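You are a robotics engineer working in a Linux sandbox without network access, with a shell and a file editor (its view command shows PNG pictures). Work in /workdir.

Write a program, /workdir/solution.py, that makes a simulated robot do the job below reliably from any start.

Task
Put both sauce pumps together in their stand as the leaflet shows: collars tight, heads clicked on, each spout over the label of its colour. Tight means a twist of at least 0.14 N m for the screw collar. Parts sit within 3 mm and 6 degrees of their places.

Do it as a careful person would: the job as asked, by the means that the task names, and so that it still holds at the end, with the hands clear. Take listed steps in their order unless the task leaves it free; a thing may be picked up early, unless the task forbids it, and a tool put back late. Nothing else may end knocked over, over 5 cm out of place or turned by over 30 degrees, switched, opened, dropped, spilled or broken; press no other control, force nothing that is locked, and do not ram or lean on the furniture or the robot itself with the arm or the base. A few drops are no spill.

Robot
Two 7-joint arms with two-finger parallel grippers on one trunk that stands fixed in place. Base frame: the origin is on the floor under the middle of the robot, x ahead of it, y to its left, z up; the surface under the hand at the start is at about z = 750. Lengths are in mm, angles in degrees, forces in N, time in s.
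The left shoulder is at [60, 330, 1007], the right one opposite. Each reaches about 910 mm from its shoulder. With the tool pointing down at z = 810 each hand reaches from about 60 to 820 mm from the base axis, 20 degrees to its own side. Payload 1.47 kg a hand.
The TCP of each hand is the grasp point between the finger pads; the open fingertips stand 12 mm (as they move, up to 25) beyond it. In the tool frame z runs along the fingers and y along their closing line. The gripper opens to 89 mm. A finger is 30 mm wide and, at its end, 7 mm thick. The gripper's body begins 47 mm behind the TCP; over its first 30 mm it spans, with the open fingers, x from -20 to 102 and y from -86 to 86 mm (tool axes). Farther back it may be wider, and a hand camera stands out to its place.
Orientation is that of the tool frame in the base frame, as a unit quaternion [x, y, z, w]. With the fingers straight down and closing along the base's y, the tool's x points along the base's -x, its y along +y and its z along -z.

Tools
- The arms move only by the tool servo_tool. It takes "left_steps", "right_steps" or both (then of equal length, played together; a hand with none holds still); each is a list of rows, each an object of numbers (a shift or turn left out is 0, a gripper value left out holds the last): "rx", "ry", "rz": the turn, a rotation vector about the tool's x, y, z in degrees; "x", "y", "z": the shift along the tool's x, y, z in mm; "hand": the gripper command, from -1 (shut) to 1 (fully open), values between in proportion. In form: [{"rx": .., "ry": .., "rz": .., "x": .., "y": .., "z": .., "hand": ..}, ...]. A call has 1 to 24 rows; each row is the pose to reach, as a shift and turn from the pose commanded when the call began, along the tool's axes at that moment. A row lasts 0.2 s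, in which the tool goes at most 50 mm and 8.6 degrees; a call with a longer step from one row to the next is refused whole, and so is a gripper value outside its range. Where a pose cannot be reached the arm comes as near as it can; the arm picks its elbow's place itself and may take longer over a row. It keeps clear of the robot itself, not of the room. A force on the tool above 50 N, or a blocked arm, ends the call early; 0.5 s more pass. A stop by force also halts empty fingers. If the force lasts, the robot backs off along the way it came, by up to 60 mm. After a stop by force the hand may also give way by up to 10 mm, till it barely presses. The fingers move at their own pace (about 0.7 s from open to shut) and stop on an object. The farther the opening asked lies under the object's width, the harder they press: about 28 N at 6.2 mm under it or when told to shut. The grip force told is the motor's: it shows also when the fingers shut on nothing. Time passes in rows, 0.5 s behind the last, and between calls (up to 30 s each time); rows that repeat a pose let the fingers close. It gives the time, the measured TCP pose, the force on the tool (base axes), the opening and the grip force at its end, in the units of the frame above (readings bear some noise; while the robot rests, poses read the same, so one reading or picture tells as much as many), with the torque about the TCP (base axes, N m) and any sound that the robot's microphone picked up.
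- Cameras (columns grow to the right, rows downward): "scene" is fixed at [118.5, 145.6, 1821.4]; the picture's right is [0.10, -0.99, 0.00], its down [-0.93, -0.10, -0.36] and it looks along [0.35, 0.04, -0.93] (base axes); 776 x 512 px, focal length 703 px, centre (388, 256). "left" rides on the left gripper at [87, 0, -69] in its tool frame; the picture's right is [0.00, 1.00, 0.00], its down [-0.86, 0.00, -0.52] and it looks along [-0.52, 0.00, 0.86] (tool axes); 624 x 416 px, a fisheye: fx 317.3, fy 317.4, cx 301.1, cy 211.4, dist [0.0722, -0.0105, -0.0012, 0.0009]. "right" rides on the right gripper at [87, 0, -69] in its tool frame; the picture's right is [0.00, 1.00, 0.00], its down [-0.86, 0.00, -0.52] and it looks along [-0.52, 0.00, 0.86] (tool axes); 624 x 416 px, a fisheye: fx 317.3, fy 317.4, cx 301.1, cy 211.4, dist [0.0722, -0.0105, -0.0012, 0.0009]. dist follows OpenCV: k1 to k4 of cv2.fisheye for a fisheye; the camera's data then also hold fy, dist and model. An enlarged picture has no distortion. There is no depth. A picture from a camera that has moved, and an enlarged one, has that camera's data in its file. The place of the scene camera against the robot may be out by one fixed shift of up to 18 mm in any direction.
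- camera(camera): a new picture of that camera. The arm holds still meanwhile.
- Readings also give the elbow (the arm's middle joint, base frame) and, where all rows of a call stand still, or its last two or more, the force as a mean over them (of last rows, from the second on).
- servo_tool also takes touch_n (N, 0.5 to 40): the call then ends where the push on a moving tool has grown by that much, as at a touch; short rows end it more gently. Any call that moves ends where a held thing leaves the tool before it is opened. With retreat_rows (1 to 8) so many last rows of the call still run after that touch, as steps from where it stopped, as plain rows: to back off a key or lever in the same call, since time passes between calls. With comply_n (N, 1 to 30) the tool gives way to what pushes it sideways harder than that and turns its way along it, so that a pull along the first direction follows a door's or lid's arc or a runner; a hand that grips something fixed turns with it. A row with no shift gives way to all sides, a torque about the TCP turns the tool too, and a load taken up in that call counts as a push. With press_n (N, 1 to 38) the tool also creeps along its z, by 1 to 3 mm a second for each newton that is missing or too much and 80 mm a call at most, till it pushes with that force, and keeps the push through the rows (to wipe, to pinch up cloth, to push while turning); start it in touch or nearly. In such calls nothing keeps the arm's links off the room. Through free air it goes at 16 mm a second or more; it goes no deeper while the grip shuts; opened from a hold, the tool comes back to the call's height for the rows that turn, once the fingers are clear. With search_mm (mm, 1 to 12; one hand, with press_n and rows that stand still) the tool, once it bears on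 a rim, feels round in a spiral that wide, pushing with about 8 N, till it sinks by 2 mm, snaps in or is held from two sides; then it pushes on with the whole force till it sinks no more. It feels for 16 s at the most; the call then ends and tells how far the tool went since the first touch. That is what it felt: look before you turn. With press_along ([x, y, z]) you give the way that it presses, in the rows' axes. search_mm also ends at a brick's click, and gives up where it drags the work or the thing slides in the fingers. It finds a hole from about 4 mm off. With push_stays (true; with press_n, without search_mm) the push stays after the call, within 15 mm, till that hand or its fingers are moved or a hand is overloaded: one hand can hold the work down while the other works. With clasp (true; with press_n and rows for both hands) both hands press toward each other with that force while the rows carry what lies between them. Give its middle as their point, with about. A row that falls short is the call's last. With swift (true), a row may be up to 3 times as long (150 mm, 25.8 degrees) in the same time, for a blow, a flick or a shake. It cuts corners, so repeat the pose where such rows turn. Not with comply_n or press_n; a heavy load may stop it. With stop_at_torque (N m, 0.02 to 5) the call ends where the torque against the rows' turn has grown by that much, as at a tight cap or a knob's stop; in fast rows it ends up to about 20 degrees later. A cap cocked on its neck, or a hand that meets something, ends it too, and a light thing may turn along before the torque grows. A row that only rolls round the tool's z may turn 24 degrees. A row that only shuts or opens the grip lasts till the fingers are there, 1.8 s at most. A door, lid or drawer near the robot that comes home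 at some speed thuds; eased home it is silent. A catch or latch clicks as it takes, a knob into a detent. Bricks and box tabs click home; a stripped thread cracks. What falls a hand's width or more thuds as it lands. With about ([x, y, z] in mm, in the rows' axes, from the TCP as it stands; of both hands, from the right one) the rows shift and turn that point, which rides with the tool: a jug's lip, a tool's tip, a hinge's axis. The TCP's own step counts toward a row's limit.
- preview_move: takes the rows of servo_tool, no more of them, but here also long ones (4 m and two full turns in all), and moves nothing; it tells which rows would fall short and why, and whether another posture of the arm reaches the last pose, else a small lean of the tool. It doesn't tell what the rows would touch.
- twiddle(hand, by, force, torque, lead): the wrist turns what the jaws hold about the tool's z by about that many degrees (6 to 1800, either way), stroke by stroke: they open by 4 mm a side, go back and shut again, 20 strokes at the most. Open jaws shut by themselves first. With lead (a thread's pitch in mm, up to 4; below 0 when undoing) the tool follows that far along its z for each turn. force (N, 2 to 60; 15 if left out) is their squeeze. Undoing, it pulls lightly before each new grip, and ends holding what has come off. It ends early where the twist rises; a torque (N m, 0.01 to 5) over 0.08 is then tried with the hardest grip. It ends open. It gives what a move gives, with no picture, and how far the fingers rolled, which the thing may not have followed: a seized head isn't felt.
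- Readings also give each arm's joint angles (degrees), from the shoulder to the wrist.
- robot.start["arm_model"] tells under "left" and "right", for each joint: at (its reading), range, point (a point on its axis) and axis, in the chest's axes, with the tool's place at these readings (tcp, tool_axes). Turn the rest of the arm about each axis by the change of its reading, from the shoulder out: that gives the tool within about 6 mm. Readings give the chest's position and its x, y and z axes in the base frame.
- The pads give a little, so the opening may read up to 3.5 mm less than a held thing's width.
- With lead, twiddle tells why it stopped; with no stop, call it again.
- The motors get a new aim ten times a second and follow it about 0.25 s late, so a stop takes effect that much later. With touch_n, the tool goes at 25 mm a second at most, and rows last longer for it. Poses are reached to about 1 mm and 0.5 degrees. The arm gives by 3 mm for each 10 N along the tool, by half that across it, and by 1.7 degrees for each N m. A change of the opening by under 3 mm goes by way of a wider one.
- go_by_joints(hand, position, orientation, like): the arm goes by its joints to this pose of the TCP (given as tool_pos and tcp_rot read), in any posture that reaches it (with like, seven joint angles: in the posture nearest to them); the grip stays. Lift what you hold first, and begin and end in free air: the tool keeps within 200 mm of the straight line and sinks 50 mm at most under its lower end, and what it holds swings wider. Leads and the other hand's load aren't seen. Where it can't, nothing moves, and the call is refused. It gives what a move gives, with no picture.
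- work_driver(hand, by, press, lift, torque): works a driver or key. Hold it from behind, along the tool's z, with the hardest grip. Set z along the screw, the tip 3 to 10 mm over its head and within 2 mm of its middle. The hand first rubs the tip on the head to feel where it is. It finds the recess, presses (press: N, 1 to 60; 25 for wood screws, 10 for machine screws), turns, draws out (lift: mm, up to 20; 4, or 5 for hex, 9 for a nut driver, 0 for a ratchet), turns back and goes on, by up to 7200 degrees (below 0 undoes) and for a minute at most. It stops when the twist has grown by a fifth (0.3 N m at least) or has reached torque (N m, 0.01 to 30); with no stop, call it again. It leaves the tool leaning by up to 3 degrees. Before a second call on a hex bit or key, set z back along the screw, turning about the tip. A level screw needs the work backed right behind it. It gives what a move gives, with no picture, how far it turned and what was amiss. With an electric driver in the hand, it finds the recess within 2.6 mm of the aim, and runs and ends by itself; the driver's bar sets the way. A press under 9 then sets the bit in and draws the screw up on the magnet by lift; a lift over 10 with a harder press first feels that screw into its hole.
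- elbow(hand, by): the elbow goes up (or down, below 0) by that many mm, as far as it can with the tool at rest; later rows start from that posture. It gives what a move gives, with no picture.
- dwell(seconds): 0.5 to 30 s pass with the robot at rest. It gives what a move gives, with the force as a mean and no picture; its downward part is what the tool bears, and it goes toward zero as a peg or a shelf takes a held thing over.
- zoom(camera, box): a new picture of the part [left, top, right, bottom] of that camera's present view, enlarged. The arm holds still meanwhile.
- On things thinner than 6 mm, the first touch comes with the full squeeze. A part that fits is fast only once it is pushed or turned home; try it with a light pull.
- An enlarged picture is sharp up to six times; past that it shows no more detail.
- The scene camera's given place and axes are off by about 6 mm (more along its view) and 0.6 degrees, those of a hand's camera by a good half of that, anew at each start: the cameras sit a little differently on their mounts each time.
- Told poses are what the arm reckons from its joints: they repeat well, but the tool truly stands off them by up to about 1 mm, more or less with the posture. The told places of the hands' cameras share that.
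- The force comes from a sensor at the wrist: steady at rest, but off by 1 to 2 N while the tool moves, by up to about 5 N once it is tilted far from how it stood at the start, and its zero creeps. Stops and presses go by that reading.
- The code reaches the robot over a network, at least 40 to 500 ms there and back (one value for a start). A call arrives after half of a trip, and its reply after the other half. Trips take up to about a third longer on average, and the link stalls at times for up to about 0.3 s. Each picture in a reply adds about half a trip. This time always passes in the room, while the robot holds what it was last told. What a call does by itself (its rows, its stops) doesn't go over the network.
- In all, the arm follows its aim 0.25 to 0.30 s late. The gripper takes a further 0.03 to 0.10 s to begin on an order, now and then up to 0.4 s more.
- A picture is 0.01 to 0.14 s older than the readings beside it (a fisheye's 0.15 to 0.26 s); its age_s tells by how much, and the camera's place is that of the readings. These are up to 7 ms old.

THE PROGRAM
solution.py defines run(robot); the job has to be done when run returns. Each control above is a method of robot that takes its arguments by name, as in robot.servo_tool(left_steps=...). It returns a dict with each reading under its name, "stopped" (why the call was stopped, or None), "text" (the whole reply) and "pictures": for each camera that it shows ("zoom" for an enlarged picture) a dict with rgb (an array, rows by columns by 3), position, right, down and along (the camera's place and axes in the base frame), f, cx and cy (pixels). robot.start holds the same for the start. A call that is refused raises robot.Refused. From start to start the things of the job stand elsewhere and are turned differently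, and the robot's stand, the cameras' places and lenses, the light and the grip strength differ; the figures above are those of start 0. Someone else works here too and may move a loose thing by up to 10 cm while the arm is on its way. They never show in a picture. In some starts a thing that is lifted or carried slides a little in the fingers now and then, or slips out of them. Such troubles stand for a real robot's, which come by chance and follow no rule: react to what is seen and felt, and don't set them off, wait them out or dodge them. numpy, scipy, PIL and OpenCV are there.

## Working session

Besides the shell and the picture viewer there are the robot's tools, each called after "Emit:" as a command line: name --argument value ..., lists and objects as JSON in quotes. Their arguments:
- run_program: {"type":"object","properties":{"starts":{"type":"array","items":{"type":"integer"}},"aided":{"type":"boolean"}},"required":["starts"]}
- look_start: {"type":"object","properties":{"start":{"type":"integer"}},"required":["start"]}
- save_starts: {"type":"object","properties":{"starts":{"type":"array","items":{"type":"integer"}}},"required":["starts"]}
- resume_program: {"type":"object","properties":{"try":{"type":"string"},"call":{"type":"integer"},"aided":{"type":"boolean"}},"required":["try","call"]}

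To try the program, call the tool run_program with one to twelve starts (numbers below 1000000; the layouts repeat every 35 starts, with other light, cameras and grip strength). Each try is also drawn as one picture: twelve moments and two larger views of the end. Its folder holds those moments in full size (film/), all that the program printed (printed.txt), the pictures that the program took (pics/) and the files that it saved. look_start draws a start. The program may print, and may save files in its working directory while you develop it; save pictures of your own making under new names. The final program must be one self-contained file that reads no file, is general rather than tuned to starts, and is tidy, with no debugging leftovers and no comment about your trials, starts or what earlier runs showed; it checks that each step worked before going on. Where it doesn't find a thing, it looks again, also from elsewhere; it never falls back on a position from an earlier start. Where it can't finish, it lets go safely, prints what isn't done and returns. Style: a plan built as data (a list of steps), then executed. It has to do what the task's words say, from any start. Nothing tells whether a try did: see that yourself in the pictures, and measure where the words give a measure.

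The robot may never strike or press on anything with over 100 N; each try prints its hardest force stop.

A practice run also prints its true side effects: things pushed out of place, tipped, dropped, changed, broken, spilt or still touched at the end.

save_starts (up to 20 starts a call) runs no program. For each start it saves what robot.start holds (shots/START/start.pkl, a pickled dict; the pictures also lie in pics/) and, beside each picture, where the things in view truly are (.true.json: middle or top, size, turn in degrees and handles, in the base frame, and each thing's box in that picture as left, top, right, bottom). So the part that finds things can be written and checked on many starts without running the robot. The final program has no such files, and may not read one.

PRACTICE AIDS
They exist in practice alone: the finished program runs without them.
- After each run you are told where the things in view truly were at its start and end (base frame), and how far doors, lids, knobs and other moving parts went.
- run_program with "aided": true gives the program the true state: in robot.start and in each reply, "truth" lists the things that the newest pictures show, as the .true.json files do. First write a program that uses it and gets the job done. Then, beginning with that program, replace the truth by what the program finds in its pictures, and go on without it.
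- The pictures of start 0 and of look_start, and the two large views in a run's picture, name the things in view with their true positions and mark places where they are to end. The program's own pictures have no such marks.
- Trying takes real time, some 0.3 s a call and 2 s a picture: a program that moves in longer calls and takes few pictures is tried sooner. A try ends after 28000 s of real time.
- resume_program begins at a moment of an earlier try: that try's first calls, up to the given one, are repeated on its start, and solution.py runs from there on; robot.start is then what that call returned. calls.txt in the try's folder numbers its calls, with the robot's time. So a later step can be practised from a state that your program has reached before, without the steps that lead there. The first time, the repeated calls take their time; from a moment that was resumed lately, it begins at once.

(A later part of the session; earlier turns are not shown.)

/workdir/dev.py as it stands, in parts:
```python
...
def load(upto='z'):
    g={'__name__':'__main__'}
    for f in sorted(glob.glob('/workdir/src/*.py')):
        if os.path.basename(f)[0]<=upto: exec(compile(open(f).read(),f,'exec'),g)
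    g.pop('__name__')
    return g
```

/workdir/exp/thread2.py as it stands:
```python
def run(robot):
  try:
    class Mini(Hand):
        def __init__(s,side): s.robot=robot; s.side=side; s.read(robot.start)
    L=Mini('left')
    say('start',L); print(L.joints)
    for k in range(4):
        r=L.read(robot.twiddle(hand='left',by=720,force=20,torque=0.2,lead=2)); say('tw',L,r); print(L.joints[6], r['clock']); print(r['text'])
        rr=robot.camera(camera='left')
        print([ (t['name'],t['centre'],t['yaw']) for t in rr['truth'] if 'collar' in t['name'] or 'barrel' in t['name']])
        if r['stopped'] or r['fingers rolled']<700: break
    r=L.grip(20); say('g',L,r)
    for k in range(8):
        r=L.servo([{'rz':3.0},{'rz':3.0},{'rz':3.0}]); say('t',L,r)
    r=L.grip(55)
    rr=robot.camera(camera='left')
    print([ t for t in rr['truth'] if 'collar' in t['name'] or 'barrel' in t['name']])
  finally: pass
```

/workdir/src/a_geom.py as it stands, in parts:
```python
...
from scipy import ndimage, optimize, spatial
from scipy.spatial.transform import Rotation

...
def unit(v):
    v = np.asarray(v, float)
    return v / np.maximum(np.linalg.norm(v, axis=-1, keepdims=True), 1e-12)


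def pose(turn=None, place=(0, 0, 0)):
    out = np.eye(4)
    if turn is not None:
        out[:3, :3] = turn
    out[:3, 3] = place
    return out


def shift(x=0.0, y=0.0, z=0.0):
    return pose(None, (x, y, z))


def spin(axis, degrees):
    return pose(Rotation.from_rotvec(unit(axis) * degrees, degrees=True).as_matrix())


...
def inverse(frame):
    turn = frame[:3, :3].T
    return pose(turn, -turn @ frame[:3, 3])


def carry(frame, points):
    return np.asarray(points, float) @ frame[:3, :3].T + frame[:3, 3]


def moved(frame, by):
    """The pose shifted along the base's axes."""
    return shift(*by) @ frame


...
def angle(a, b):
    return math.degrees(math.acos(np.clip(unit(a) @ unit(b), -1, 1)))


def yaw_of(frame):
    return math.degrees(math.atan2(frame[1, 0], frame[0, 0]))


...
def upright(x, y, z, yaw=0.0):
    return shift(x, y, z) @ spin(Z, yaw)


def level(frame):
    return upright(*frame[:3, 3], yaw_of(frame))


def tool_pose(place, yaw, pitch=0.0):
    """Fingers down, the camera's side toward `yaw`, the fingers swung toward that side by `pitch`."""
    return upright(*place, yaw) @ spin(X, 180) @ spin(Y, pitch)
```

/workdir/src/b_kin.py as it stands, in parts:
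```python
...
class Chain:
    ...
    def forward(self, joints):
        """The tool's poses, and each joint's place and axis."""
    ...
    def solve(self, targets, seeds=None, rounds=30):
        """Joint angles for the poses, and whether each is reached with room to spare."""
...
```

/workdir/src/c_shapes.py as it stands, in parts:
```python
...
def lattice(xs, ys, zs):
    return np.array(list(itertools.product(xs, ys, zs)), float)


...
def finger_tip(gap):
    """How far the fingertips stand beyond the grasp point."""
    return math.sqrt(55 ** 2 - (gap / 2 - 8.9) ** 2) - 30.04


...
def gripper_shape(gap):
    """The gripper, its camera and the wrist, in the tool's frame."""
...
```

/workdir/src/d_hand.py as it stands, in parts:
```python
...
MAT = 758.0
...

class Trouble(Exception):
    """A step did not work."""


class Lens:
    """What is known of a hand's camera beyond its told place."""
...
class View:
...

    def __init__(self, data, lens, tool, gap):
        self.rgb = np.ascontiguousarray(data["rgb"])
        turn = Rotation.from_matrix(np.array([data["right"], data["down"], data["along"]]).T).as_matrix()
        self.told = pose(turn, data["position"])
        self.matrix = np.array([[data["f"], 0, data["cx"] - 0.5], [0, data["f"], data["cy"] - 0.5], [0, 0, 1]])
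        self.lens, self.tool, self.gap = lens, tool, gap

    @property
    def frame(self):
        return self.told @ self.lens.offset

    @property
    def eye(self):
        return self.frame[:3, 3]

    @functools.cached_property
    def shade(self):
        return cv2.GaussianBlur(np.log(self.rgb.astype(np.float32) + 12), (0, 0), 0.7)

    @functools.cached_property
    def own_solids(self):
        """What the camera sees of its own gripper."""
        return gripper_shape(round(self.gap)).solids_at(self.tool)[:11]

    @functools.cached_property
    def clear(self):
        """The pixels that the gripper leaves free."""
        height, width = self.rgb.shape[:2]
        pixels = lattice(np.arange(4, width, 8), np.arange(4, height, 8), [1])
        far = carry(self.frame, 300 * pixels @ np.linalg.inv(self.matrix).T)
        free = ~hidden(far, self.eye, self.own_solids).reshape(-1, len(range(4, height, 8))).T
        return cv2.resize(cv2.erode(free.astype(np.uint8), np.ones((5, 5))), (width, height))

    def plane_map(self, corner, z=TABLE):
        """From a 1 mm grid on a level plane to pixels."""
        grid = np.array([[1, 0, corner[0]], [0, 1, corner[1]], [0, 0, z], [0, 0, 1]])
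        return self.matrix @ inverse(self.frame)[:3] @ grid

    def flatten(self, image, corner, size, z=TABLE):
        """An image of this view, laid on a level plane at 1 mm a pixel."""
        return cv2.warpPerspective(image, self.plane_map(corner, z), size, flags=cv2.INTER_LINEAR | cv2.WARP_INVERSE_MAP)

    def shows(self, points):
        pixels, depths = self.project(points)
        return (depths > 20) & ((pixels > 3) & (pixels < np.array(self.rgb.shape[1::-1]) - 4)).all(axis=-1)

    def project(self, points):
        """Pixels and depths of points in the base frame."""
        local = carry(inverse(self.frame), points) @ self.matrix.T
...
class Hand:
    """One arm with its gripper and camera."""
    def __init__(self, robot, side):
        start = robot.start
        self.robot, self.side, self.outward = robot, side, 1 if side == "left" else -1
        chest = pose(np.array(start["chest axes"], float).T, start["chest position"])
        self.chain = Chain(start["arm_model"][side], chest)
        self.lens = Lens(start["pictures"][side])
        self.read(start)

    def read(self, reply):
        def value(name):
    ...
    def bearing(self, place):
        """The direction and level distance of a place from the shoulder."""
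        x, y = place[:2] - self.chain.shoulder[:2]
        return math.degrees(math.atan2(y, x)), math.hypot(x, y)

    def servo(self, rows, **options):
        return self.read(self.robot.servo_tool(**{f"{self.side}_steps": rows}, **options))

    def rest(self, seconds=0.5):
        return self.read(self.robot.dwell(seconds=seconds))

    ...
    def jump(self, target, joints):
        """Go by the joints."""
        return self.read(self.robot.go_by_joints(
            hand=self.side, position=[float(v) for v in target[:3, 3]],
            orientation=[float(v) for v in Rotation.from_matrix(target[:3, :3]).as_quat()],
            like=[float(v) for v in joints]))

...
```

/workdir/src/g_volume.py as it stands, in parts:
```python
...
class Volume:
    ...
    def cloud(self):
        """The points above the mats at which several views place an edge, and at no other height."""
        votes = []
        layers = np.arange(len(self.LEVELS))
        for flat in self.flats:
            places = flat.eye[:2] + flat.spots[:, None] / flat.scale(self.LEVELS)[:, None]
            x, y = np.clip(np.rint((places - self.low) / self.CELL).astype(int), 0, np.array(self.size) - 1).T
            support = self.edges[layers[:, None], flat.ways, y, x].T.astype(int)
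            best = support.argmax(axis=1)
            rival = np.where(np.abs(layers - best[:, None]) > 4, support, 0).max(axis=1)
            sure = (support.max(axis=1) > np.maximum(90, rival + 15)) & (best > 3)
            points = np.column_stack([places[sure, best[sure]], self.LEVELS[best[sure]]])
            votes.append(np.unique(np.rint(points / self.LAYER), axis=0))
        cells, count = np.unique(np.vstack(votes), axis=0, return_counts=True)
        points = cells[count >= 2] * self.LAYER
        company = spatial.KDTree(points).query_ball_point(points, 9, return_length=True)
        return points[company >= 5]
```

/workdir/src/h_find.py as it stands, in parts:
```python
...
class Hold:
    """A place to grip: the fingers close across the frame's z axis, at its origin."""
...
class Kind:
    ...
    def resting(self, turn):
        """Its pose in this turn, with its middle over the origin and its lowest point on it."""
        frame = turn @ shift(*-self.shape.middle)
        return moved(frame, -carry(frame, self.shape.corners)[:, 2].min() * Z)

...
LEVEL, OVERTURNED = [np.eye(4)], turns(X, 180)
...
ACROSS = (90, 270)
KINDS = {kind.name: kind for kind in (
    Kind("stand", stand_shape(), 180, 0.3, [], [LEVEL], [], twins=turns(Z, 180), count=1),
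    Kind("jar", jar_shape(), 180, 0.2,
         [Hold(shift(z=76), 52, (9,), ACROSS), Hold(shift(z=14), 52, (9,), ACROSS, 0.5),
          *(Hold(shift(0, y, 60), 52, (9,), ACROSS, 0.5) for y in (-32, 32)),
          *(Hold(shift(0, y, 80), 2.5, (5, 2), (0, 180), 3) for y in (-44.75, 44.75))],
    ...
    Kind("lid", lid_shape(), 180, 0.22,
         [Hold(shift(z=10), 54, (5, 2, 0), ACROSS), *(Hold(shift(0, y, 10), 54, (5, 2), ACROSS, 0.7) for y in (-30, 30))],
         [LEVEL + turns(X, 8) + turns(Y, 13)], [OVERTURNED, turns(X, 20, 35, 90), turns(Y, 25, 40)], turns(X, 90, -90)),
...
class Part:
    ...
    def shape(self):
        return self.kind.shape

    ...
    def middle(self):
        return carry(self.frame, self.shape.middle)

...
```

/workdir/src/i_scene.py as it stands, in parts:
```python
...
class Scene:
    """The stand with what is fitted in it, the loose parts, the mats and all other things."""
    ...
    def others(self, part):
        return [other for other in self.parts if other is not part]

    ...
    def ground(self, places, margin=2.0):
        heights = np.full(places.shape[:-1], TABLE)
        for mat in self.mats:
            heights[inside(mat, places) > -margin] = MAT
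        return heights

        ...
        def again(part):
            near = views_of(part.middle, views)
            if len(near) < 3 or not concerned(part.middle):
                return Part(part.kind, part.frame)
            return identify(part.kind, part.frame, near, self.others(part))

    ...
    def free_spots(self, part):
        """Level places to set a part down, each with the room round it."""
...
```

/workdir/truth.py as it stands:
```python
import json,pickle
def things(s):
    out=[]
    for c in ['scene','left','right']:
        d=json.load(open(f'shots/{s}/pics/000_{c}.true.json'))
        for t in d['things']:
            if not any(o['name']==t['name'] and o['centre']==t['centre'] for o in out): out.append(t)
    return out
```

View /workdir/v/a.png

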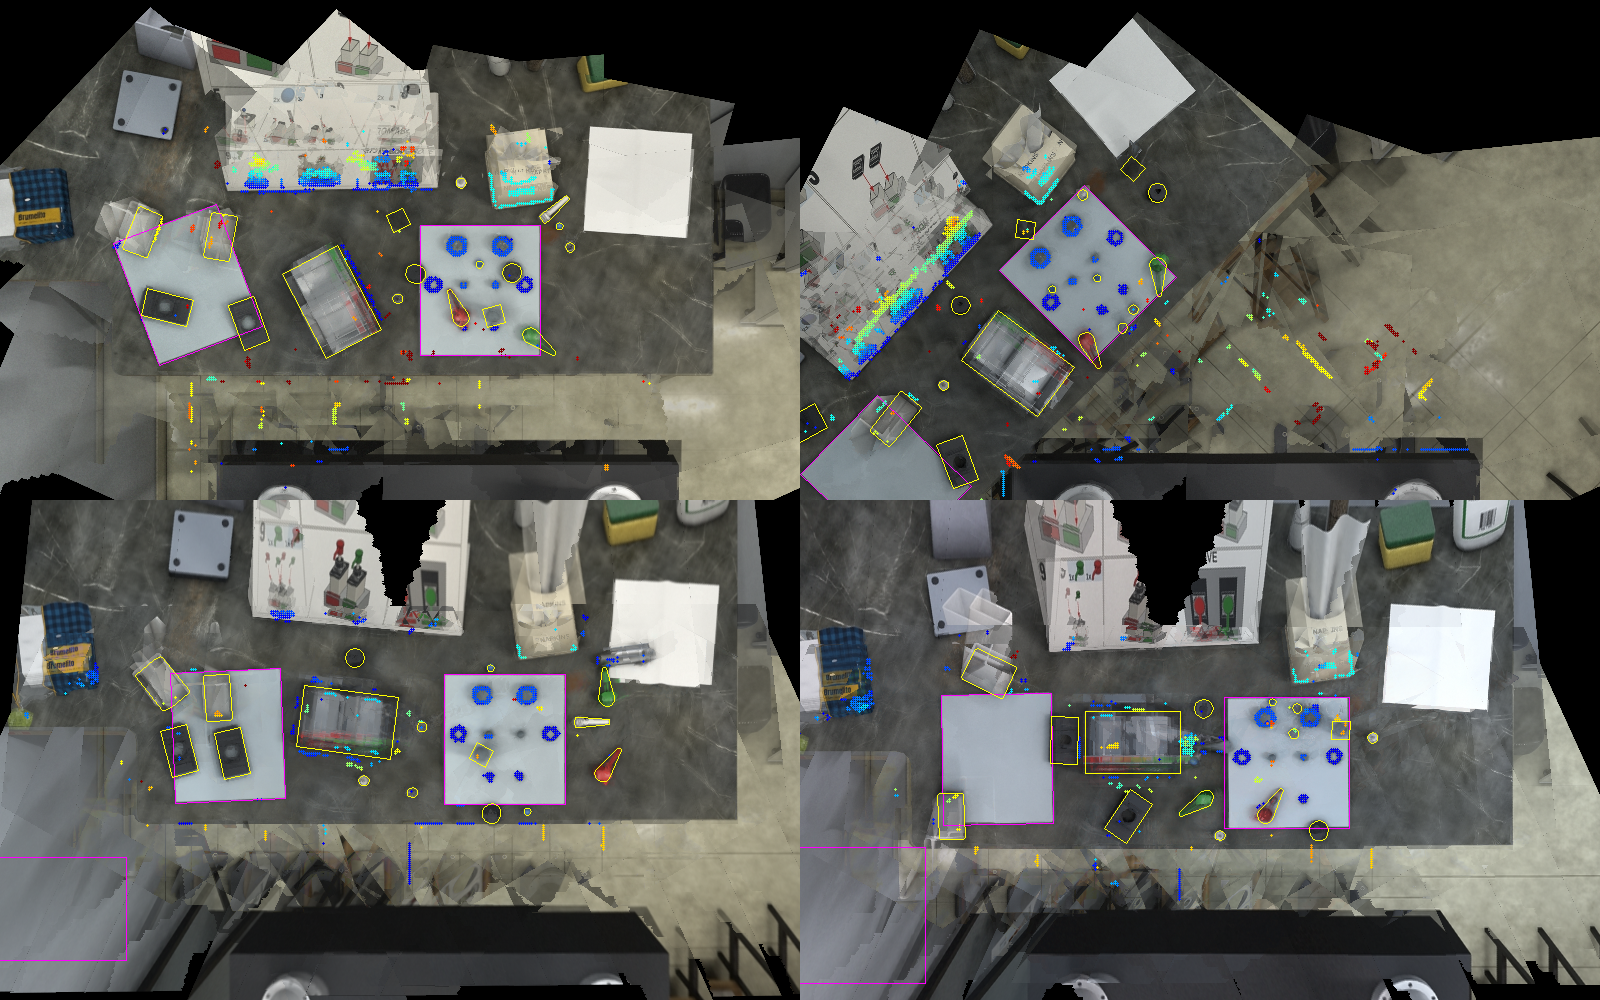

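```bash
cd /workdir && python3 - <<'E'
p='/workdir/src/g_volume.py'; s=open(p).read()
s=s.replace('''        company = spatial.KDTree(points).query_ball_point(points, 9, return_length=True)
        return points[company >= 5]
''','''        tree = spatial.KDTree(points)
        clusters = csgraph.connected_components(tree.sparse_distance_matrix(tree, 9), directed=False)[1]
        return points[np.bincount(clusters)[clusters] >= np.maximum(6, (points[:, 2] - MAT) / 4)]
''')
open(p,'w').write(s)
p='/workdir/src/a_geom.py'; s=open(p).read()
s=s.replace('''from scipy.spatial.transform''','''from scipy.sparse import csgraph
from scipy.spatial.transform''')
open(p,'w').write(s)

p='/workdir/src/d_hand.py'; s=open(p).read()
s=s.replace('''class Trouble(Exception):
    """A step did not work."""
''','''WRIST, REACH = 245.0, 720.0  # the wrist lies so far behind the grasp point, and at most so far from the shoulder


class Trouble(Exception):
    """A step did not work; `place` is where to look again."""

    def __init__(self, what, place=None):
        super().__init__(what)
        self.place = place
''')
s=s.replace('''        self.lens = Lens(start["pictures"][side])
        self.read(start)
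''','''        self.lens = Lens(start["pictures"][side])
        self.load, self.parked = None, False  # the load is a Part, placed in the tool's frame
        self.read(start)
''')
s=s.replace('''    def servo(self, rows, **options):
        return self.read(self.robot.servo_tool(**{f"{self.side}_steps": rows}, **options))
''','''    @property
    def held(self):
        """The load's pose in the base frame."""
        return self.pose @ self.load.frame

    @property
    def body(self):
        """The corners of the gripper and its load, in the tool's frame."""
        return np.vstack([gripper_shape(18).corners] + ([self.load.corners] if self.load else []))

    def stretch(self, tools):
        """How far the wrist is from the shoulder."""
        return np.linalg.norm(tools[..., :3, 3] - WRIST * tools[..., :3, 2] - self.chain.shoulder, axis=-1)

    def above(self, tool, floor):
        """The pose raised till the gripper and its load clear a height, and drawn in to stay within reach."""
        tool = moved(tool, max(0, floor - carry(tool, self.body)[:, 2].min()) * Z)
        x, y, z = carry(tool, -WRIST * Z) - self.chain.shoulder
        excess = math.hypot(x, y) - math.sqrt((REACH - 12) ** 2 - z ** 2)
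        return moved(tool, -max(0, excess) * unit((x, y, 0)))

    def checked(self, reply, may_stop=False):
        """Take in the reply to a move."""
        gap, stopped = self.gap, self.read(reply)["stopped"] or ""
        if self.load and ("left the tool" in stopped or self.gap < gap - 5):
            name, self.load = self.load.kind.name, None
            raise Trouble(f"the {name} slipped out of the fingers", self.pose[:3, 3])
        if stopped and not may_stop:
            raise Trouble(f"the {self.side} arm was stopped: {stopped}", self.pose[:3, 3])
        return reply

    def servo(self, rows, **options):
        return self.checked(self.robot.servo_tool(**{f"{self.side}_steps": rows}, **options), bool(options))
''')
s=s.replace('''        return self.read(self.robot.go_by_joints(''','''        return self.checked(self.robot.go_by_joints(''')
s=s.replace('''    def rest(self, seconds=0.5):
        return self.read(self.robot.dwell(seconds=seconds))''','''    def rest(self, seconds=0.5):
        return self.checked(self.robot.dwell(seconds=seconds))''')
open(p,'w').write(s)
E
cat > src/j_plan.py <<'E'


# ---------------------------------------------------------------- choosing a grasp

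OPENING = 14  # how much wider than a part the fingers stand as they come and go


class Room:
    """Distances from the space that the gripper sweeps as it comes in along its fingers."""

    LOW, HIGH, CELL = np.array([-90, -120, -170]), np.array([146, 120, 60]), 2.0

    def __init__(self, gap):
        xs, ys, zs = (np.arange(a, b + 1, self.CELL) for a, b in zip(self.LOW, self.HIGH))
        solids = gripper_shape(gap).solids
        offsets = np.einsum("skj,nj->nsk", solids, np.column_stack([lattice(xs, ys, [0]), np.ones(len(xs) * len(ys))]))
        slopes = np.where(np.abs(solids[..., 2]) < 1e-6, 1e-6, solids[..., 2])
        last = np.where(slopes > 0, -offsets / slopes, np.inf).min(axis=2)
        first = np.where(slopes < 0, -offsets / slopes, -np.inf).max(axis=2)
        front = np.where(first < last, last, -np.inf).max(axis=1).reshape(len(xs), len(ys), 1)
        self.field = (self.CELL * ndimage.distance_transform_edt(zs > front)).astype(np.float32)

    def distances(self, tools, points):
        """From each of the tool's poses to each point."""
        turns = (tools[:, :3, :3] / self.CELL).astype(np.float32)
        origins = np.einsum("ni,nij->nj", tools[:, :3, 3], turns) + self.LOW / self.CELL - 0.5
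        cells = (points.astype(np.float32) @ turns - origins[:, None].astype(np.float32)).astype(np.int32)
        return self.field.ravel()[np.ravel_multi_index(np.moveaxis(cells, -1, 0), self.field.shape, mode="clip")]

    def crowding(self, tools, points):
        """A cost that grows as the gripper nears the points."""
        return np.concatenate([3 * np.log1p(np.exp(-self.distances(tools[k:k + 100], points) / 3).sum(axis=1))
                               for k in range(0, len(tools), 100)])


room_for = functools.lru_cache(maxsize=None)(Room)


@functools.lru_cache(maxsize=None)
def grasps_of(kind):
    """The tool's poses in a part's frame that leave the part room, with the widths gripped and costs."""
    found = []
    skin = kind.shape.skin[::1 + len(kind.shape.skin) // 900]
    for hold in kind.holds:
        ways = np.array([hold.frame @ tool_pose((0, 0, 0), side, pitch)
                         for side in hold.sides for pitch in range(-180, 180, 15)])
        for (rank, depth), aside in itertools.product(enumerate(hold.depths), (0, -6, 6, -11, 11)):
            tools = ways @ shift(aside, 0, depth - finger_tip(hold.width))
            for gap in (hold.width + 4, hold.width + OPENING):
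                tools = tools[room_for(round(gap)).distances(tools, skin).min(axis=1, initial=9) > 0]
            found += [(tool, hold.width, hold.cost + 0.5 * rank + abs(aside) / 11) for tool in tools]
    return tuple(map(np.array, zip(*found)))


def fingertips(widths):
    """The corners of the fingertips in the tool's frame, for each width gripped."""
    corners = {width: lattice((-15, 0, 15), (-width / 2 - 14, -width / 2, width / 2, width / 2 + 14), [finger_tip(width)])
               for width in set(widths)}
    return np.array([corners[width] for width in widths])


def squared(part):
    """The part's frame, turned about a round part's axis so that its y is level."""
    if part.kind.period > 15 or abs(part.frame[2, 2]) > 0.995:
        return part.frame
    return part.frame @ spin(Z, math.degrees(math.atan2(part.frame[2, 1], part.frame[2, 0])))


@dataclass
class Goal:
    """Where a part may be taken, and on what terms."""

    frames: np.ndarray
    costs: np.ndarray
    floors: np.ndarray  # the least heights of the fingertips
    obstacles: np.ndarray
    lean: float  # how far the tool may lean there
    drop: float = 0.0  # how far above its place the part may be let go


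@dataclass
class Move:
    cost: float
    hand: Hand
    tool: np.ndarray  # where the part is gripped
    width: float
    target: np.ndarray  # where the part is to go


STEEPEST = 58.0
HOVER = 115.0


def posture_costs(hand, tools, lean):
    """A first, cheap rating of the tool's poses."""
    tilt = np.degrees(np.arccos(np.clip(-tools[..., 2, 2], -1, 1)))
    stretch = hand.stretch(tools)
    outward = unit((tools[..., :3, 3] - hand.chain.shoulder) * (1, 1, 0))
    facing = np.sum(outward * tools[..., :3, 0], axis=-1)
    costs = (tilt / 30) ** 2 + np.maximum(0, stretch - 680) / 25 + np.maximum(0, 330 - stretch) / 50 + 0.3 * facing ** 2
    return np.where((tilt <= lean) & (stretch <= REACH), costs, np.inf)


def access_costs(scene, hand, tools, widths, obstacles, back):
    """The cost of reaching poses among the obstacles, coming from `back` behind them."""
    joints, reached = hand.chain.solve(tools)
    reached &= hand.chain.solve(tools @ shift(z=-back), joints, rounds=10)[1]
    costs = np.where(reached, np.maximum(0, np.abs(joints[:, 6]) - 140) / 20, np.inf)
    links = hand.chain.forward(joints)[1][:, 3:6]
    arm = np.linspace(links[:, 0], links[:, 2], 5)[2:]
    costs += np.maximum(0, 90 - spatial.KDTree(obstacles).query(arm)[0].min(axis=0)) / 3
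    near = obstacles[spatial.KDTree(tools[:, :3, 3]).query(obstacles, distance_upper_bound=240)[0] < 240]
    for width in set(widths[reached]):
        these, gap = reached & (widths == width), round(width + OPENING)
        costs[these] += room_for(gap).crowding(tools[these], near)
        corners = gripper_shape(gap).corners
        corners = corners[corners[:, 2] < -20] @ tools[these, :3, :3].transpose(0, 2, 1) + tools[these, None, :3, 3]
        costs[these] += np.where((corners[..., 2] - scene.ground(corners)).min(axis=1) < 5, np.inf, 0)
    return costs


def choose(scene, hands, part, goal, failed=()):
    """The best way to take a part to a goal, or None; grasps like those that have failed rate worse."""
    grasps, widths, grasp_costs = grasps_of(part.kind)
    picks = squared(part) @ grasps
    tips = fingertips(widths)
    soles = tips @ picks[:, :3, :3].transpose(0, 2, 1) + picks[:, None, :3, 3]
    lift = (soles[..., 2] - scene.ground(soles)).min(axis=1)
    grasp_costs = np.where(lift > 0.3, grasp_costs + np.maximum(0, 2 - lift), np.inf) + (picks[:, 2, 1] / 0.25) ** 2
    for tool in failed:
        alike = np.linalg.norm(picks[:, :3, 3] - tool[:3, 3], axis=1) < 15
        grasp_costs = grasp_costs + 4 * alike * (np.einsum("nij,ij->n", picks[:, :3, :3], tool[:3, :3]) > 2.7)
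    obstacles, best = scene.obstacles(scene.others(part)), None
    for hand in hands:
        first = grasp_costs + posture_costs(hand, picks, STEEPEST)
        usable = np.flatnonzero(np.isfinite(first))
        bounds = first[usable] + np.concatenate([np.zeros(0)] + [
            deliveries(hand, goal, grasps[some], tips[some])[1].min(axis=1)
            for some in np.split(usable, range(200, len(usable), 200))])
        order = np.argsort(bounds)[:np.isfinite(bounds).sum()]
        for start in range(0, len(order), 160):
            batch = order[start:start + 160]
            if best and bounds[batch[0]] > best.cost - 0.5:
                break
            numbers = usable[batch]
            access = access_costs(scene, hand, picks[numbers], widths[numbers], obstacles, HOVER)
            keep = np.argsort(access + bounds[batch])[:20]
            numbers, taken = numbers[keep], first[numbers[keep]] + access[keep]
            tools, costs = deliveries(hand, goal, grasps[numbers], tips[numbers])
            costs += taken[:, None]
            pairs = np.array([(i, j) for i, row in enumerate(costs) for j in np.argsort(row)[:24] if np.isfinite(row[j])])
            if len(pairs):
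                i, j = pairs.T
                totals = costs[i, j] + access_costs(scene, hand, tools[i, j], widths[numbers[i]], goal.obstacles, 40)
                k = totals.argmin()
                if totals[k] < (best.cost if best else np.inf):
                    best = Move(totals[k], hand, picks[numbers[i[k]]], widths[numbers[i[k]]], goal.frames[j[k]])
    return best


def deliveries(hand, goal, grasps, tips):
    """The tool's pose and its cheap rating for each grasp at each of the goal's frames."""
    tools = goal.frames[None] @ grasps[:, None]
    lowest = (tools[..., 2, :3] @ tips.transpose(0, 2, 1)).min(axis=2) + tools[..., 2, 3]
    rise = np.maximum(0, goal.floors - lowest)
    tools[..., 2, 3] += rise
    return tools, np.where(rise <= goal.drop + 0.3, goal.costs + rise / 30, np.inf) + posture_costs(hand, tools, goal.lean)


def resting_goal(scene, hands, part, rests):
    """Free places on the table, from which a hand that reaches the stand takes the part with ease."""
    spots, room = scene.free_spots(part)
    costs = 60 / room + np.linalg.norm(spots - part.middle, axis=1) / 400
    costs += np.min([max(0, hand.bearing(scene.stand.middle)[1] - 680) / 15
                     + np.maximum(0, np.abs(np.linalg.norm((spots - hand.chain.shoulder)[:, :2], axis=1) - 480) - 140) / 15
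                     for hand in hands], axis=0)
    chosen = []
    for k in np.argsort(costs):
        if len(chosen) < 6 and all(np.linalg.norm(spots[k] - spots[other]) > 60 for other in chosen):
            chosen.append(k)
    ways = [spin(Z, yaw) @ part.kind.resting(rest) for yaw in range(0, 360, 30) for rest in rests]
    ways += [way @ turn for way in ways for turn in part.kind.flips]
    frames = np.array([moved(way, spots[k]) for k in chosen for way in ways]).reshape(-1, 4, 4)
    return Goal(frames, np.repeat(costs[chosen], len(ways)), np.repeat(spots[chosen, 2] + 1, len(ways)),
                scene.obstacles(scene.others(part)), STEEPEST)


# ---------------------------------------------------------------- the parts' places in a pump

@dataclass(frozen=True)
class Seat:
    """Where a part goes: into or onto its guide.  Heights count from the guide's rim."""

    guide: str
    rim: float  # in the guide's frame
    depth: float  # how far the part's foot goes below the rim
    tips: float  # how low the fingertips may go
    drop: float = 0.0  # how far above its place the part may be let go
    lean: float = 32.0  # how far the tool may lean


SEATS = {
    "jar": Seat("stand", 48, 40, 2),
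    "lid": Seat("jar", 88, 6, -2),
    "barrel": Seat("lid", 14, 88, 6),
    "ball": Seat("barrel", 106, 104, 2.5, 110, 47),
    "spring": Seat("barrel", 106, 97, 2.5, 76, 47),
    "plunger": Seat("barrel", 106, 35, 2.5, 6, 47),
    "collar": Seat("barrel", 106, 4.5, -10),
    "head": Seat("plunger", 68, 11.5, -24),
}
POCKETS = {"red": -46, "green": 46}


def kind_for(name, colour):
    return KINDS.get(name) or KINDS[f"{colour} {name}"]


def guide_of(scene, name, colour):
    return scene.pumps[colour].get(SEATS[name].guide, scene.stand)


def mouth_of(scene, name, colour):
    """The upright frame on the guide's rim, turned as the part is to be."""
    guide = guide_of(scene, name, colour)
    mouth = level(guide.frame @ shift(POCKETS[colour] if guide is scene.stand else 0, 0, SEATS[name].rim))
    return upright(*mouth[:3, 3], yaw_of(scene.stand.frame) - 90) if name == "head" else mouth


def seat_goal(scene, part, name, colour):
    seat, mouth = SEATS[name], mouth_of(scene, name, colour)
    frames = mouth @ shift(z=-seat.depth) @ part.kind.symmetries
    own = [scene.stand, *scene.pumps[colour].values()]
    skin = np.vstack([other.skin for other in own])
    obstacles = scene.obstacles([other for other in scene.others(part) if other not in own])
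    obstacles = np.vstack([obstacles, skin[np.linalg.norm(skin[:, :2] - mouth[:2, 3], axis=1) > 58]])
    return Goal(frames, np.zeros(len(frames)), np.full(len(frames), mouth[2, 3] + seat.tips), obstacles, seat.lean, seat.drop)
E
python3 - <<'E'
p='/workdir/src/h_find.py'; s=open(p).read()
s=s.replace('''    @functools.cached_property
    def symmetries(self):
        flips = [shift(*self.shape.middle) @ turn @ shift(*-self.shape.middle) for turn in self.reversals]
        return np.array([turn @ flip for turn in turns(Z, *np.arange(0, 360, self.period)) for flip in LEVEL + flips])
''','''    @functools.cached_property
    def flips(self):
        return [shift(*self.shape.middle) @ turn @ shift(*-self.shape.middle) for turn in self.reversals]

    @functools.cached_property
    def symmetries(self):
        return np.array([turn @ flip for turn in turns(Z, *np.arange(0, 360, self.period)) for flip in LEVEL + self.flips])
''')
s=s.replace("[Hold(shift(z=10), 54, (5, 2, 0), ACROSS), *(Hold(shift(0, y, 10), 54, (5, 2), ACROSS, 0.7) for y in (-30, 30))]","[Hold(shift(z=10), 54, (4, 2), ACROSS), *(Hold(shift(0, y, 10), 54, (4, 2), ACROSS, 1.5) for y in (-28, 28))]")
open(p,'w').write(s)
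E
cat > t_plan.py <<'E'
from devlib import *
class FakeRobot:
    def __init__(s,n): s.start=pickle.load(open(f'shots/{n%35}/start.pkl','rb'))
def load_scene(run):
    d=pickle.load(open(f'runs/{run}/scene.pkl','rb')); S=Scene()
    P=[Part(KINDS[n],f) for n,f in d['parts']]; S.stand=P[0]; S.loose=P[1:]; S.clutter=d['clutter']; S.mats=d['mats']; S.area=d['area']
    for p in S.loose:
        if p.kind.name=='ball': p.frame=shift(*(p.middle-7*Z))
    return S
def desc(m,part):
    if m is None: return 'None'
    g=inverse(part.frame)@m.tool; t=m.target@inverse(squared(part))@m.tool
    return f'{m.cost:.1f} {m.hand.side} tilt {angle(m.tool[:3,2],-Z):.0f}->{angle(t[:3,2],-Z):.0f} tip {carry(g,[0,0,finger_tip(m.width)]).round(1)} to {m.target[:3,3].round()}'
if __name__=='__main__':
  for run in sys.argv[1:]:
    S=load_scene(run); R=FakeRobot(int(run.split('start')[1])); H=[Hand(R,'left'),Hand(R,'right')]
    for name in SEATS:
        for colour in POCKETS:
            c=[p for p in S.loose if p.kind is kind_for(name,colour)]
            if not c: continue
            p=c[0]; t0=time.time(); n=len(grasps_of(p.kind)[0]); t1=time.time()
            m=choose(S,H,p,seat_goal(S,p,name,colour)); t2=time.time()
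            r=choose(S,H,p,resting_goal(S,H,p,LEVEL))
            print(f'{name} {p.middle.round()} t{p.tilt:.0f} n{n} {t1-t0:.1f} {t2-t1:.1f} {time.time()-t2:.1f}s |',desc(m,p),'|',desc(r,p))
            S.loose.remove(p); S.pumps[colour][name]=Part(p.kind,mouth_of(S,name,colour)@shift(z=-SEATS[name].depth))
E
python3 t_scene.py 015_start35 015_start55 2>&1 | tail -2 | cut -c1-80;  python3 t_plan.py 015_start35 015_start55
```

```text
015_start35 21.25575566291809 1.0646681785583496 5056 [array([220.97, 260.42]), 
015_start55 29.375380516052246 1.3275244235992432 9015 [array([220.64, 260.61]),
jar [626. 459. 802.] t0 n580 1.0 0.2 0.4s | 0.4 left tilt 0->0 tip [-0. -0. 67.] to [456. 216. 757.] | 2.0 left tilt 0->0 tip [-0. -0. 67.] to [594. 501. 758.]
jar [635. 614. 802.] t0 n580 0.0 0.1 0.4s | 2.7 left tilt 0->0 tip [ 0. 38. 51.] to [537. 258. 757.] | 3.6 left tilt 0->0 tip [ 0. 38. 51.] to [594. 501. 758.]
lid [485. 566. 767.] t1 n1246 0.5 0.1 0.4s | 0.3 left tilt 1->0 tip [0. 0. 6.] to [456. 216. 839.] | 1.9 left tilt 1->0 tip [0. 0. 6.] to [579. 501. 758.]
lid [453. 402. 765.] t7 n1246 0.0 0.2 0.4s | 0.5 left tilt 7->0 tip [ 0. -0.  6.] to [537. 258. 839.] | 1.8 left tilt 7->0 tip [ 0. -0.  6.] to [564. 486. 758.]
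barrel [468. -88. 811.] t0 n7256 0.8 0.2 0.4s | 0.1 left tilt 0->0 tip [-0.   0.  94.5] to [456. 216. 765.] | 1.9 left tilt 0->0 tip [ 0.   0.  94.5] to [399. 396. 750.]
barrel [659. 104. 802.] t1 n7256 0.0 0.2 0.5s | 0.3 left tilt 1->0 tip [-0.  -0.  94.5] to [537. 258. 765.] | 1.7 left tilt 1->0 tip [-0.   0.  94.5] to [549. 456. 758.]
ball [ 647. -219.  758.] t0 n5760 0.6 0.9 1.0s | 5.4 right tilt 0->0 tip [-4.2 -4.2  2. ] to [456. 216. 767.] | 3.6 right tilt 0->0 tip [-4.2 -4.2  2. ] to [399.  81. 750.]
ball [571. -59. 764.] t0 n5760 0.0 0.4 0.6s | 4.4 left tilt 0->0 tip [-0.  0.  4.] to [537. 258. 767.] | 2.5 left tilt 0->0 tip [-0.  0.  4.] to [399.  81. 750.]
spring [502. 104. 779.] t1 n23040 0.9 0.6 0.9s | 1.8 left tilt 1->0 tip [ 0.  0. 47.] to [456. 216. 774.] | 1.3 left tilt 1->0 tip [ 0.  0. 47.] to [399. 396. 750.]
spring [ 605. -240.  784.] t0 n23040 0.0 0.7 1.1s | 3.5 right tilt 15->15 tip [-0.5 -1.8 47.2] to [537. 258. 774.] | 2.0 right tilt 0->0 tip [ 0. -0. 47.] to [414.  36. 758.]
plunger [ 682. -211.  758.] t94 n14592 1.0 0.0 0.1s | None | None
plunger [733. -23. 783.] t0 n14592 0.0 0.3 0.5s | 1.3 left tilt 15->15 tip [ 1.8 -1.  52.3] to [537. 258. 836.] | 3.0 left tilt 15->15 tip [ 1.8 -1.  52.3] to [654. 171. 750.]
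collar [ 554. -125.  765.] t4 n5760 0.4 1.4 1.7s | 3.1 left tilt 4->0 tip [-7.8  7.8  7. ] to [456. 216. 867.] | 5.0 left tilt 4->0 tip [-7.8  7.8  7. ] to [399. 396. 750.]
collar [552.  69. 763.] t19 n5760 0.0 0.5 0.6s | 0.8 left tilt 10->15 tip [ 1.  -0.8  4.2] to [537. 258. 867.] | 2.3 left tilt 6->15 tip [ 0.5 -0.2  7.1] to [564. 111. 750.]
head [485. -13. 770.] t1 n4579 1.2 0.2 0.5s | 0.5 left tilt 1->0 tip [ 0. -0. 10.] to [456. 216. 893.] | 3.0 left tilt 1->0 tip [ 0. -0. 10.] to [564. 478. 758.]
head [ 415. -179.  771.] t1 n4579 0.2 0.1 0.4s | 0.0 left tilt 1->0 tip [-0. -0. 10.] to [537. 258. 893.] | 3.2 left tilt 1->0 tip [-0. -0. 10.] to [575. 481. 758.]
jar [ 22. 729. 801.] t0 n580 0.0 0.2 0.4s | 0.7 left tilt 0->0 tip [-0.  0. 67.] to [345. 427. 757.] | 1.7 left tilt 0->0 tip [-0.  0. 67.] to [ 97. 751. 758.]
jar [262. 708. 802.] t8 n580 0.0 0.2 0.4s | 0.4 left tilt 8->0 tip [-0.  0. 67.] to [400. 501. 757.] | 1.7 left tilt 8->0 tip [-0.  0. 67.] to [112. 766. 758.]
lid [246. 899. 759.] t0 n1246 0.0 0.1 0.3s | 0.5 left tilt 0->0 tip [ 0. -0.  6.] to [345. 427. 839.] | 1.7 left tilt 0->0 tip [ 0. -0.  6.] to [112. 766. 758.]
lid [176. 584. 765.] t7 n1246 0.0 0.2 0.3s | 1.8 left tilt 21->15 tip [ 0.  -6.8  7.7] to [400. 501. 839.] | 3.1 left tilt 21->15 tip [ 0.  -6.8  7.7] to [112. 676. 758.]
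barrel [640. 449. 803.] t0 n7256 0.0 0.2 0.5s | 0.5 left tilt 0->0 tip [-0.  -0.  94.5] to [345. 427. 765.] | 2.5 left tilt 0->0 tip [-0.  -0.  94.5] to [112. 811. 758.]
barrel [762. 234. 803.] t0 n7256 0.0 0.2 0.5s | 1.1 left tilt 15->15 tip [ 0.5 -0.  98.1] to [400. 501. 765.] | 3.7 left tilt 15->15 tip [ 0.5 -0.  98.1] to [637. 181. 750.]
ball [543. 305. 765.] t0 n5760 0.0 0.5 0.7s | 3.9 left tilt 0->0 tip [ 0. -0.  4.] to [345. 427. 767.] | 1.9 left tilt 0->0 tip [ 0. -0.  2.] to [562. 301. 758.]
ball [521. 395. 764.] t0 n5760 0.0 1.6 2.4s | 6.4 left tilt 0->0 tip [ 6. -0.  4.] to [400. 501. 767.] | 4.5 left tilt 0->0 tip [ 6. -0.  4.] to [547. 526. 750.]
spring [444. 255. 789.] t1 n23040 0.0 0.7 1.2s | 2.1 left tilt 1->0 tip [ 0.  0. 47.] to [345. 427. 774.] | 2.1 left tilt 1->0 tip [ 0.  0. 47.] to [562. 301. 758.]
spring [481. 233. 790.] t1 n23040 0.0 0.8 1.2s | 1.8 left tilt 1->0 tip [-0.  0. 47.] to [400. 501. 774.] | 1.8 left tilt 1->0 tip [ 0. -0. 47.] to [562. 301. 758.]
plunger [329. 612. 783.] t0 n14592 0.0 0.6 0.8s | 0.0 left tilt 0->0 tip [ 0.  0. 52.] to [345. 427. 836.] | 1.1 left tilt 0->0 tip [ 0.  0. 52.] to [292. 586. 750.]
plunger [710. 334. 790.] t1 n14592 0.0 0.6 0.8s | 0.0 left tilt 1->0 tip [-0.  0. 52.] to [400. 501. 836.] | 1.8 left tilt 1->0 tip [-0.  0. 52.] to [637. 196. 750.]
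collar [714. 185. 758.] t1 n5760 0.0 0.5 0.5s | 0.0 left tilt 1->0 tip [0. 0. 4.] to [345. 427. 867.] | 1.4 left tilt 1->0 tip [0. 0. 4.] to [652. 181. 750.]
collar [489. 579. 758.] t1 n5760 0.0 0.6 0.8s | 0.1 left tilt 1->0 tip [-0. -0.  4.] to [400. 501. 867.] | 1.6 left tilt 1->0 tip [-0. -0.  4.] to [397. 646. 750.]
head [399. 317. 771.] t1 n4579 0.0 0.2 0.4s | 0.3 left tilt 1->0 tip [ 0. -0. 10.] to [345. 427. 893.] | 2.8 left tilt 1->0 tip [ 0. -0. 10.] to [132. 688. 758.]
head [546. 183. 770.] t1 n4579 0.0 0.2 0.4s | 0.4 left tilt 1->0 tip [ 0. -0. 10.] to [400. 501. 893.] | 3.1 left tilt 1->0 tip [-0.  0. 10.] to [124. 656. 758.]
```

```bash
cd /workdir && python3 - <<'E'
p='/workdir/src/j_plan.py'; s=open(p).read()
a=s.index('def resting_goal'); b=s.index("# ---------------------------------------------------------------- the parts' places")
s=s[:a].rstrip()+'\n\n\n'+s[b:]
s=s.replace("hold.cost + 0.5 * rank + abs(aside) / 11)","hold.cost + 0.5 * rank + aside ** 2 / 80)")
s=s.replace('''        bounds = first[usable] + np.concatenate([np.zeros(0)] + [
            deliveries(hand, goal, grasps[some], tips[some])[1].min(axis=1)
            for some in np.split(usable, range(200, len(usable), 200))])
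''','''        bounds = first[usable] + best_deliveries(hand, goal, grasps[usable], tips[usable])
''')
s=s.replace('''

# ---------------------------------------------------------------- the parts' places''','''

def best_deliveries(hand, goal, grasps, tips):
    return np.concatenate([deliveries(hand, goal, grasps[k:k + 200], tips[k:k + 200])[1].min(axis=1, initial=np.inf)
                           for k in range(0, len(grasps) + 1, 200)])


# ---------------------------------------------------------------- the parts' places''')
s+='''

# ---------------------------------------------------------------- the way to a seat

REGRASP = 3.0  # the cost of setting a part down and taking it again


def resting_goal(scene, hands, part, rests, onward):
    """Free places to set a part down, rated by the way on from there; `onward` rates each hand's grasps."""
    grasps, _, grasp_costs = grasps_of(part.kind)
    spots, room = scene.free_spots(part)
    costs = REGRASP + 60 / room + np.linalg.norm(spots - part.middle, axis=1) / 600
    handy = np.min([np.abs(np.linalg.norm((spots - hand.chain.shoulder)[:, :2], axis=1) - 500).clip(150) / 15
                    + onward[hand].min() for hand in hands], axis=0)
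    chosen = []
    for k in np.argsort(costs + handy):
        if len(chosen) < 8 and all(np.linalg.norm(spots[k] - spots[other]) > 70 for other in chosen):
            chosen.append(k)
    frames, ratings = [], []
    for rest in rests:
        rolls = turns(Z, *np.arange(0, 360, max(part.kind.period, 90))) if rest[2, 2] < 0.9 else LEVEL
        way = part.kind.resting(rest)
        picks = way @ grasps
        apt = (picks[:, 2, 2] < -0.5) & (np.abs(picks[:, 2, 1]) < 0.2) & (np.abs(grasp_costs) < 2)
        for k, yaw in itertools.product(chosen, range(0, 360, 30)):
            place = upright(*spots[k], yaw)
            rating = costs[k] + min((posture_costs(hand, place @ picks[apt], STEEPEST) + (onward[hand] + grasp_costs)[apt])
                                    .min(initial=np.inf) for hand in hands)
            variants = [place @ way @ roll @ flip for roll in rolls for flip in LEVEL + part.kind.flips[:1]]
            frames, ratings = frames + variants, ratings + [rating] * len(variants)
    frames = np.array(frames).reshape(-1, 4, 4)
    return Goal(frames, np.array(ratings), scene.ground(frames[:, :3, 3]) + 1, scene.obstacles(scene.others(part)), STEEPEST)


def next_move(scene, hands, part, name, colour, failed):
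    """The best move toward the part's seat, and whether it ends there."""
    grasps, widths, _ = grasps_of(part.kind)
    goal = seat_goal(scene, part, name, colour)
    direct = best = choose(scene, hands, part, goal, failed)
    if direct and direct.cost < 2 * REGRASP:
        return direct, True
    onward = {hand: best_deliveries(hand, goal, grasps, fingertips(widths)) for hand in hands}
    lean = np.degrees(np.arccos(np.clip(-grasps[:, 2, 2], -1, 1)))
    detour = np.where(lean <= STEEPEST, 2 * REGRASP + (lean / 30) ** 2, np.inf)
    for rests, costs in ((LEVEL, onward), (part.kind.halfway, {hand: np.minimum(onward[hand], detour) for hand in hands})):
        if rests and (not best or best.cost > 2 * REGRASP):
            move = choose(scene, hands, part, resting_goal(scene, hands, part, rests, costs), failed)
            best = move if move and (not best or move.cost < best.cost) else best
    return best, best is direct
'''
open(p,'w').write(s)
p='/workdir/t_plan.py'; s=open(p).read()
a=s.index("            m=choose(S,H,p,seat_goal"); b=s.index("            S.loose.remove")
s=s[:a]+'''            for k in range(4):
                t1=time.time(); m,direct=next_move(S,H,p,name,colour,[])
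                if not direct or k or m is None or m.cost>3: print(f'{name} {p.middle.round()} t{p.tilt:.0f} {time.time()-t1:.1f}s |',direct,desc(m,p))
                if direct or m is None: break
                p.frame=m.target
'''+s[b:]
open(p,'w').write(s)
E
python3 t_plan.py 015_start35 015_start55 007_start2
```

```text
ball [ 647. -219.  758.] t0 0.7s | True 5.3 right tilt 0->0 tip [-4.2 -4.2  2. ] to [456. 216. 767.]
ball [571. -59. 764.] t0 0.4s | True 4.4 left tilt 0->0 tip [-0.  0.  4.] to [537. 258. 767.]
spring [ 605. -240.  784.] t0 0.7s | True 3.5 right tilt 15->15 tip [-0.5 -1.8 47.2] to [537. 258. 774.]
plunger [ 682. -211.  758.] t94 1.4s | False 17.3 right tilt 4->2 tip [ 4. -0. 66.] to [ 609. -200.  761.]
plunger [ 609. -234.  759.] t92 1.8s | True 6.7 right tilt 47->45 tip [ 4.9 -0.  49.4] to [456. 216. 836.]
collar [ 554. -125.  765.] t4 1.2s | True 3.0 left tilt 4->0 tip [ 6. -0.  7.] to [456. 216. 867.]
ball [543. 305. 765.] t0 0.6s | True 3.9 left tilt 0->0 tip [ 0. -0.  4.] to [345. 427. 767.]
ball [521. 395. 764.] t0 3.2s | True 6.3 left tilt 0->0 tip [ 6. -0.  4.] to [400. 501. 767.]
jar [703. 464. 801.] t180 0.3s | False 24.8 left tilt 45->45 tip [ 0.   2.1 24.6] to [475. 235. 796.]
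jar [513. 257. 796.] t90 0.4s | False 18.6 left tilt 0->0 tip [  0. -23.  60.] to [513. 213. 796.]
jar [513. 257. 796.] t90 0.5s | False 13.0 left tilt 45->45 tip [  0.  -25.6  53.6] to [513. 257. 750.]
jar [513. 257. 794.] t0 0.2s | True 0.4 left tilt 0->0 tip [-0.  0. 67.] to [650. 159. 757.]
ball [ 476. -155.  757.] t0 1.8s | True 6.7 left tilt 15->0 tip [-6.6 -0.   5.7] to [662. 252. 768.]
ball [764. -81. 757.] t0 1.4s | True 8.6 right tilt 15->30 tip [11.  -3.   6.9] to [651. 160. 752.]
plunger [ 655. -285.  758.] t95 0.9s | False 11.5 right tilt 5->2 tip [ 4. -0. 39.] to [543. -47. 769.]
plunger [543. -13. 767.] t92 1.5s | True 8.0 left tilt 49->45 tip [ 1.4 -0.4 52.9] to [661. 250. 836.]
head [ 571. -318.  764.] t1 0.4s | True 6.3 right tilt 31->30 tip [-2.1 -2.1 14.8] to [661. 250. 893.]
head [ 726. -312.  763.] t3 0.1s | True 5.5 right tilt 15->15 tip [35.  -1.  12.1] to [650. 159. 877.]
```

```bash
cd /workdir && python3 - <<'E'
from truth import things
import collections
d=collections.defaultdict(list)
for s in range(35):
    for t in things(s): d[t['name']].append(t)
for k,v in d.items(): print(k,len(v),v[0]['size'],max(t['foot_top_z'][1] for t in v), max(t['tilt'] for t in v))
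print([t for t in things(21) if 'head' in t['name']])
import json
print(json.load(open('shots/0/pics/000_scene.true.json')).keys())
E
sed -n 1,40p runs/014_start2/calls.txt | cut -c1-200; ls runs/014_start2 runs/014_start2/pics | head -20
```

```text
pump stand 35 [190.0, 124.0, 48.0] 798.0 0
sauce jar 70 [52.0, 92.0, 88.0] 852.0 13
jar lid 70 [54.0, 94.0, 19.0] 785.0 15
pump barrel 70 [36.0, 36.0, 106.0] 864.0 87
valve ball 70 [14.0, 14.0, 14.0] 780.0 87
pump spring 70 [19.0, 18.0, 62.0] 820.0 90
pump plunger 70 [20.0, 20.0, 68.0] 826.0 95
screw collar 70 [38.0, 38.0, 16.0] 781.0 21
red pump head 35 [33.0, 79.0, 25.0] 788.0 83
[{'name': 'red pump head', 'centre': [362.0, -115.0, 761.0], 'size': [33.0, 79.0, 25.0], 'yaw': -56.0, 'tilt': 83, 'foot_top_z': [737.0, 786.0], 'box': [531, 266, 565, 286]}]
dict_keys(['time_s', 'things'])
1 1.0 s servo_tool
2 2.7 s servo_tool
3 5.9 s go_by_joints
4 7.2 s dwell
5 10.9 s go_by_joints
6 12.3 s dwell
7 15.8 s go_by_joints
8 17.1 s dwell
9 19.6 s servo_tool
10 21.5 s servo_tool
11 22.9 s dwell
12 24.0 s servo_tool
13 25.3 s dwell
14 27.0 s servo_tool
15 29.1 s servo_tool
16 31.1 s servo_tool
17 32.5 s dwell
18 34.3 s go_by_joints
19 35.6 s dwell
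20 37.4 s servo_tool
21 38.7 s dwell
22 39.8 s servo_tool
23 41.2 s dwell
24 41.6 s zoom
25 44.8 s servo_tool
26 46.1 s servo_tool
27 48.0 s servo_tool
28 49.4 s dwell
29 49.8 s zoom
30 52.2 s go_by_joints
31 53.6 s dwell
32 55.7 s servo_tool
33 57.9 s servo_tool
34 59.3 s dwell
35 60.4 s servo_tool
36 61.8 s dwell
37 63.5 s servo_tool
38 65.5 s servo_tool
39 67.8 s servo_tool
40 69.3 s dwell
runs/014_start2:
calls.txt
film
film.png
pics
printed.txt
solution.py
views.pkl

runs/014_start2/pics:
300_left.json
300_left.png
301_left.json
301_left.png
321_zoom.json
321_zoom.png
346_zoom.json
346_zoom.png
```

Emit:
look_start --start 21

```text
clock: 0.0
left_tool_pos: [482.7, 374.2, 1068.3]
left_tcp_rot: [0.0, 1.0, 0.0, 0.0]
left_contact_force: [0.0, 0.0, 0.0]
left_moment: [0.0, 0.0, 0.0]
left_finger_gap: 88.8
left_grip_force: 0.1
left_joint angles: [-52.9, -14.6, 41.1, 111.5, 9.7, 79.8, 165.5]
left_elbow: [66.2, 280.9, 1300.2]
right_tool_pos: [455.8, -80.5, 1026.7]
right_tcp_rot: [0.0, 1.0, 0.001, 0.0]
right_contact_force: [0.0, 0.0, 0.0]
right_moment: [0.0, 0.0, 0.0]
right_finger_gap: 88.8
right_grip_force: 0.1
right_joint angles: [26.9, -2.1, 5.2, 109.5, 0.2, 72.5, -147.9]
right_elbow: [94.9, -307.1, 1302.1]
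chest position: [-0.1, -0.0, 1007.3]
chest axes: [[1.0, -0.0002, 0.0], [0.0002, 1.0, 0.0], [0.0, 0.0, 1.0]]
pictures: runs/016_start21/pics/000_scene.png, runs/016_start21/pics/000_right.png, runs/016_start21/pics/000_left.png
```

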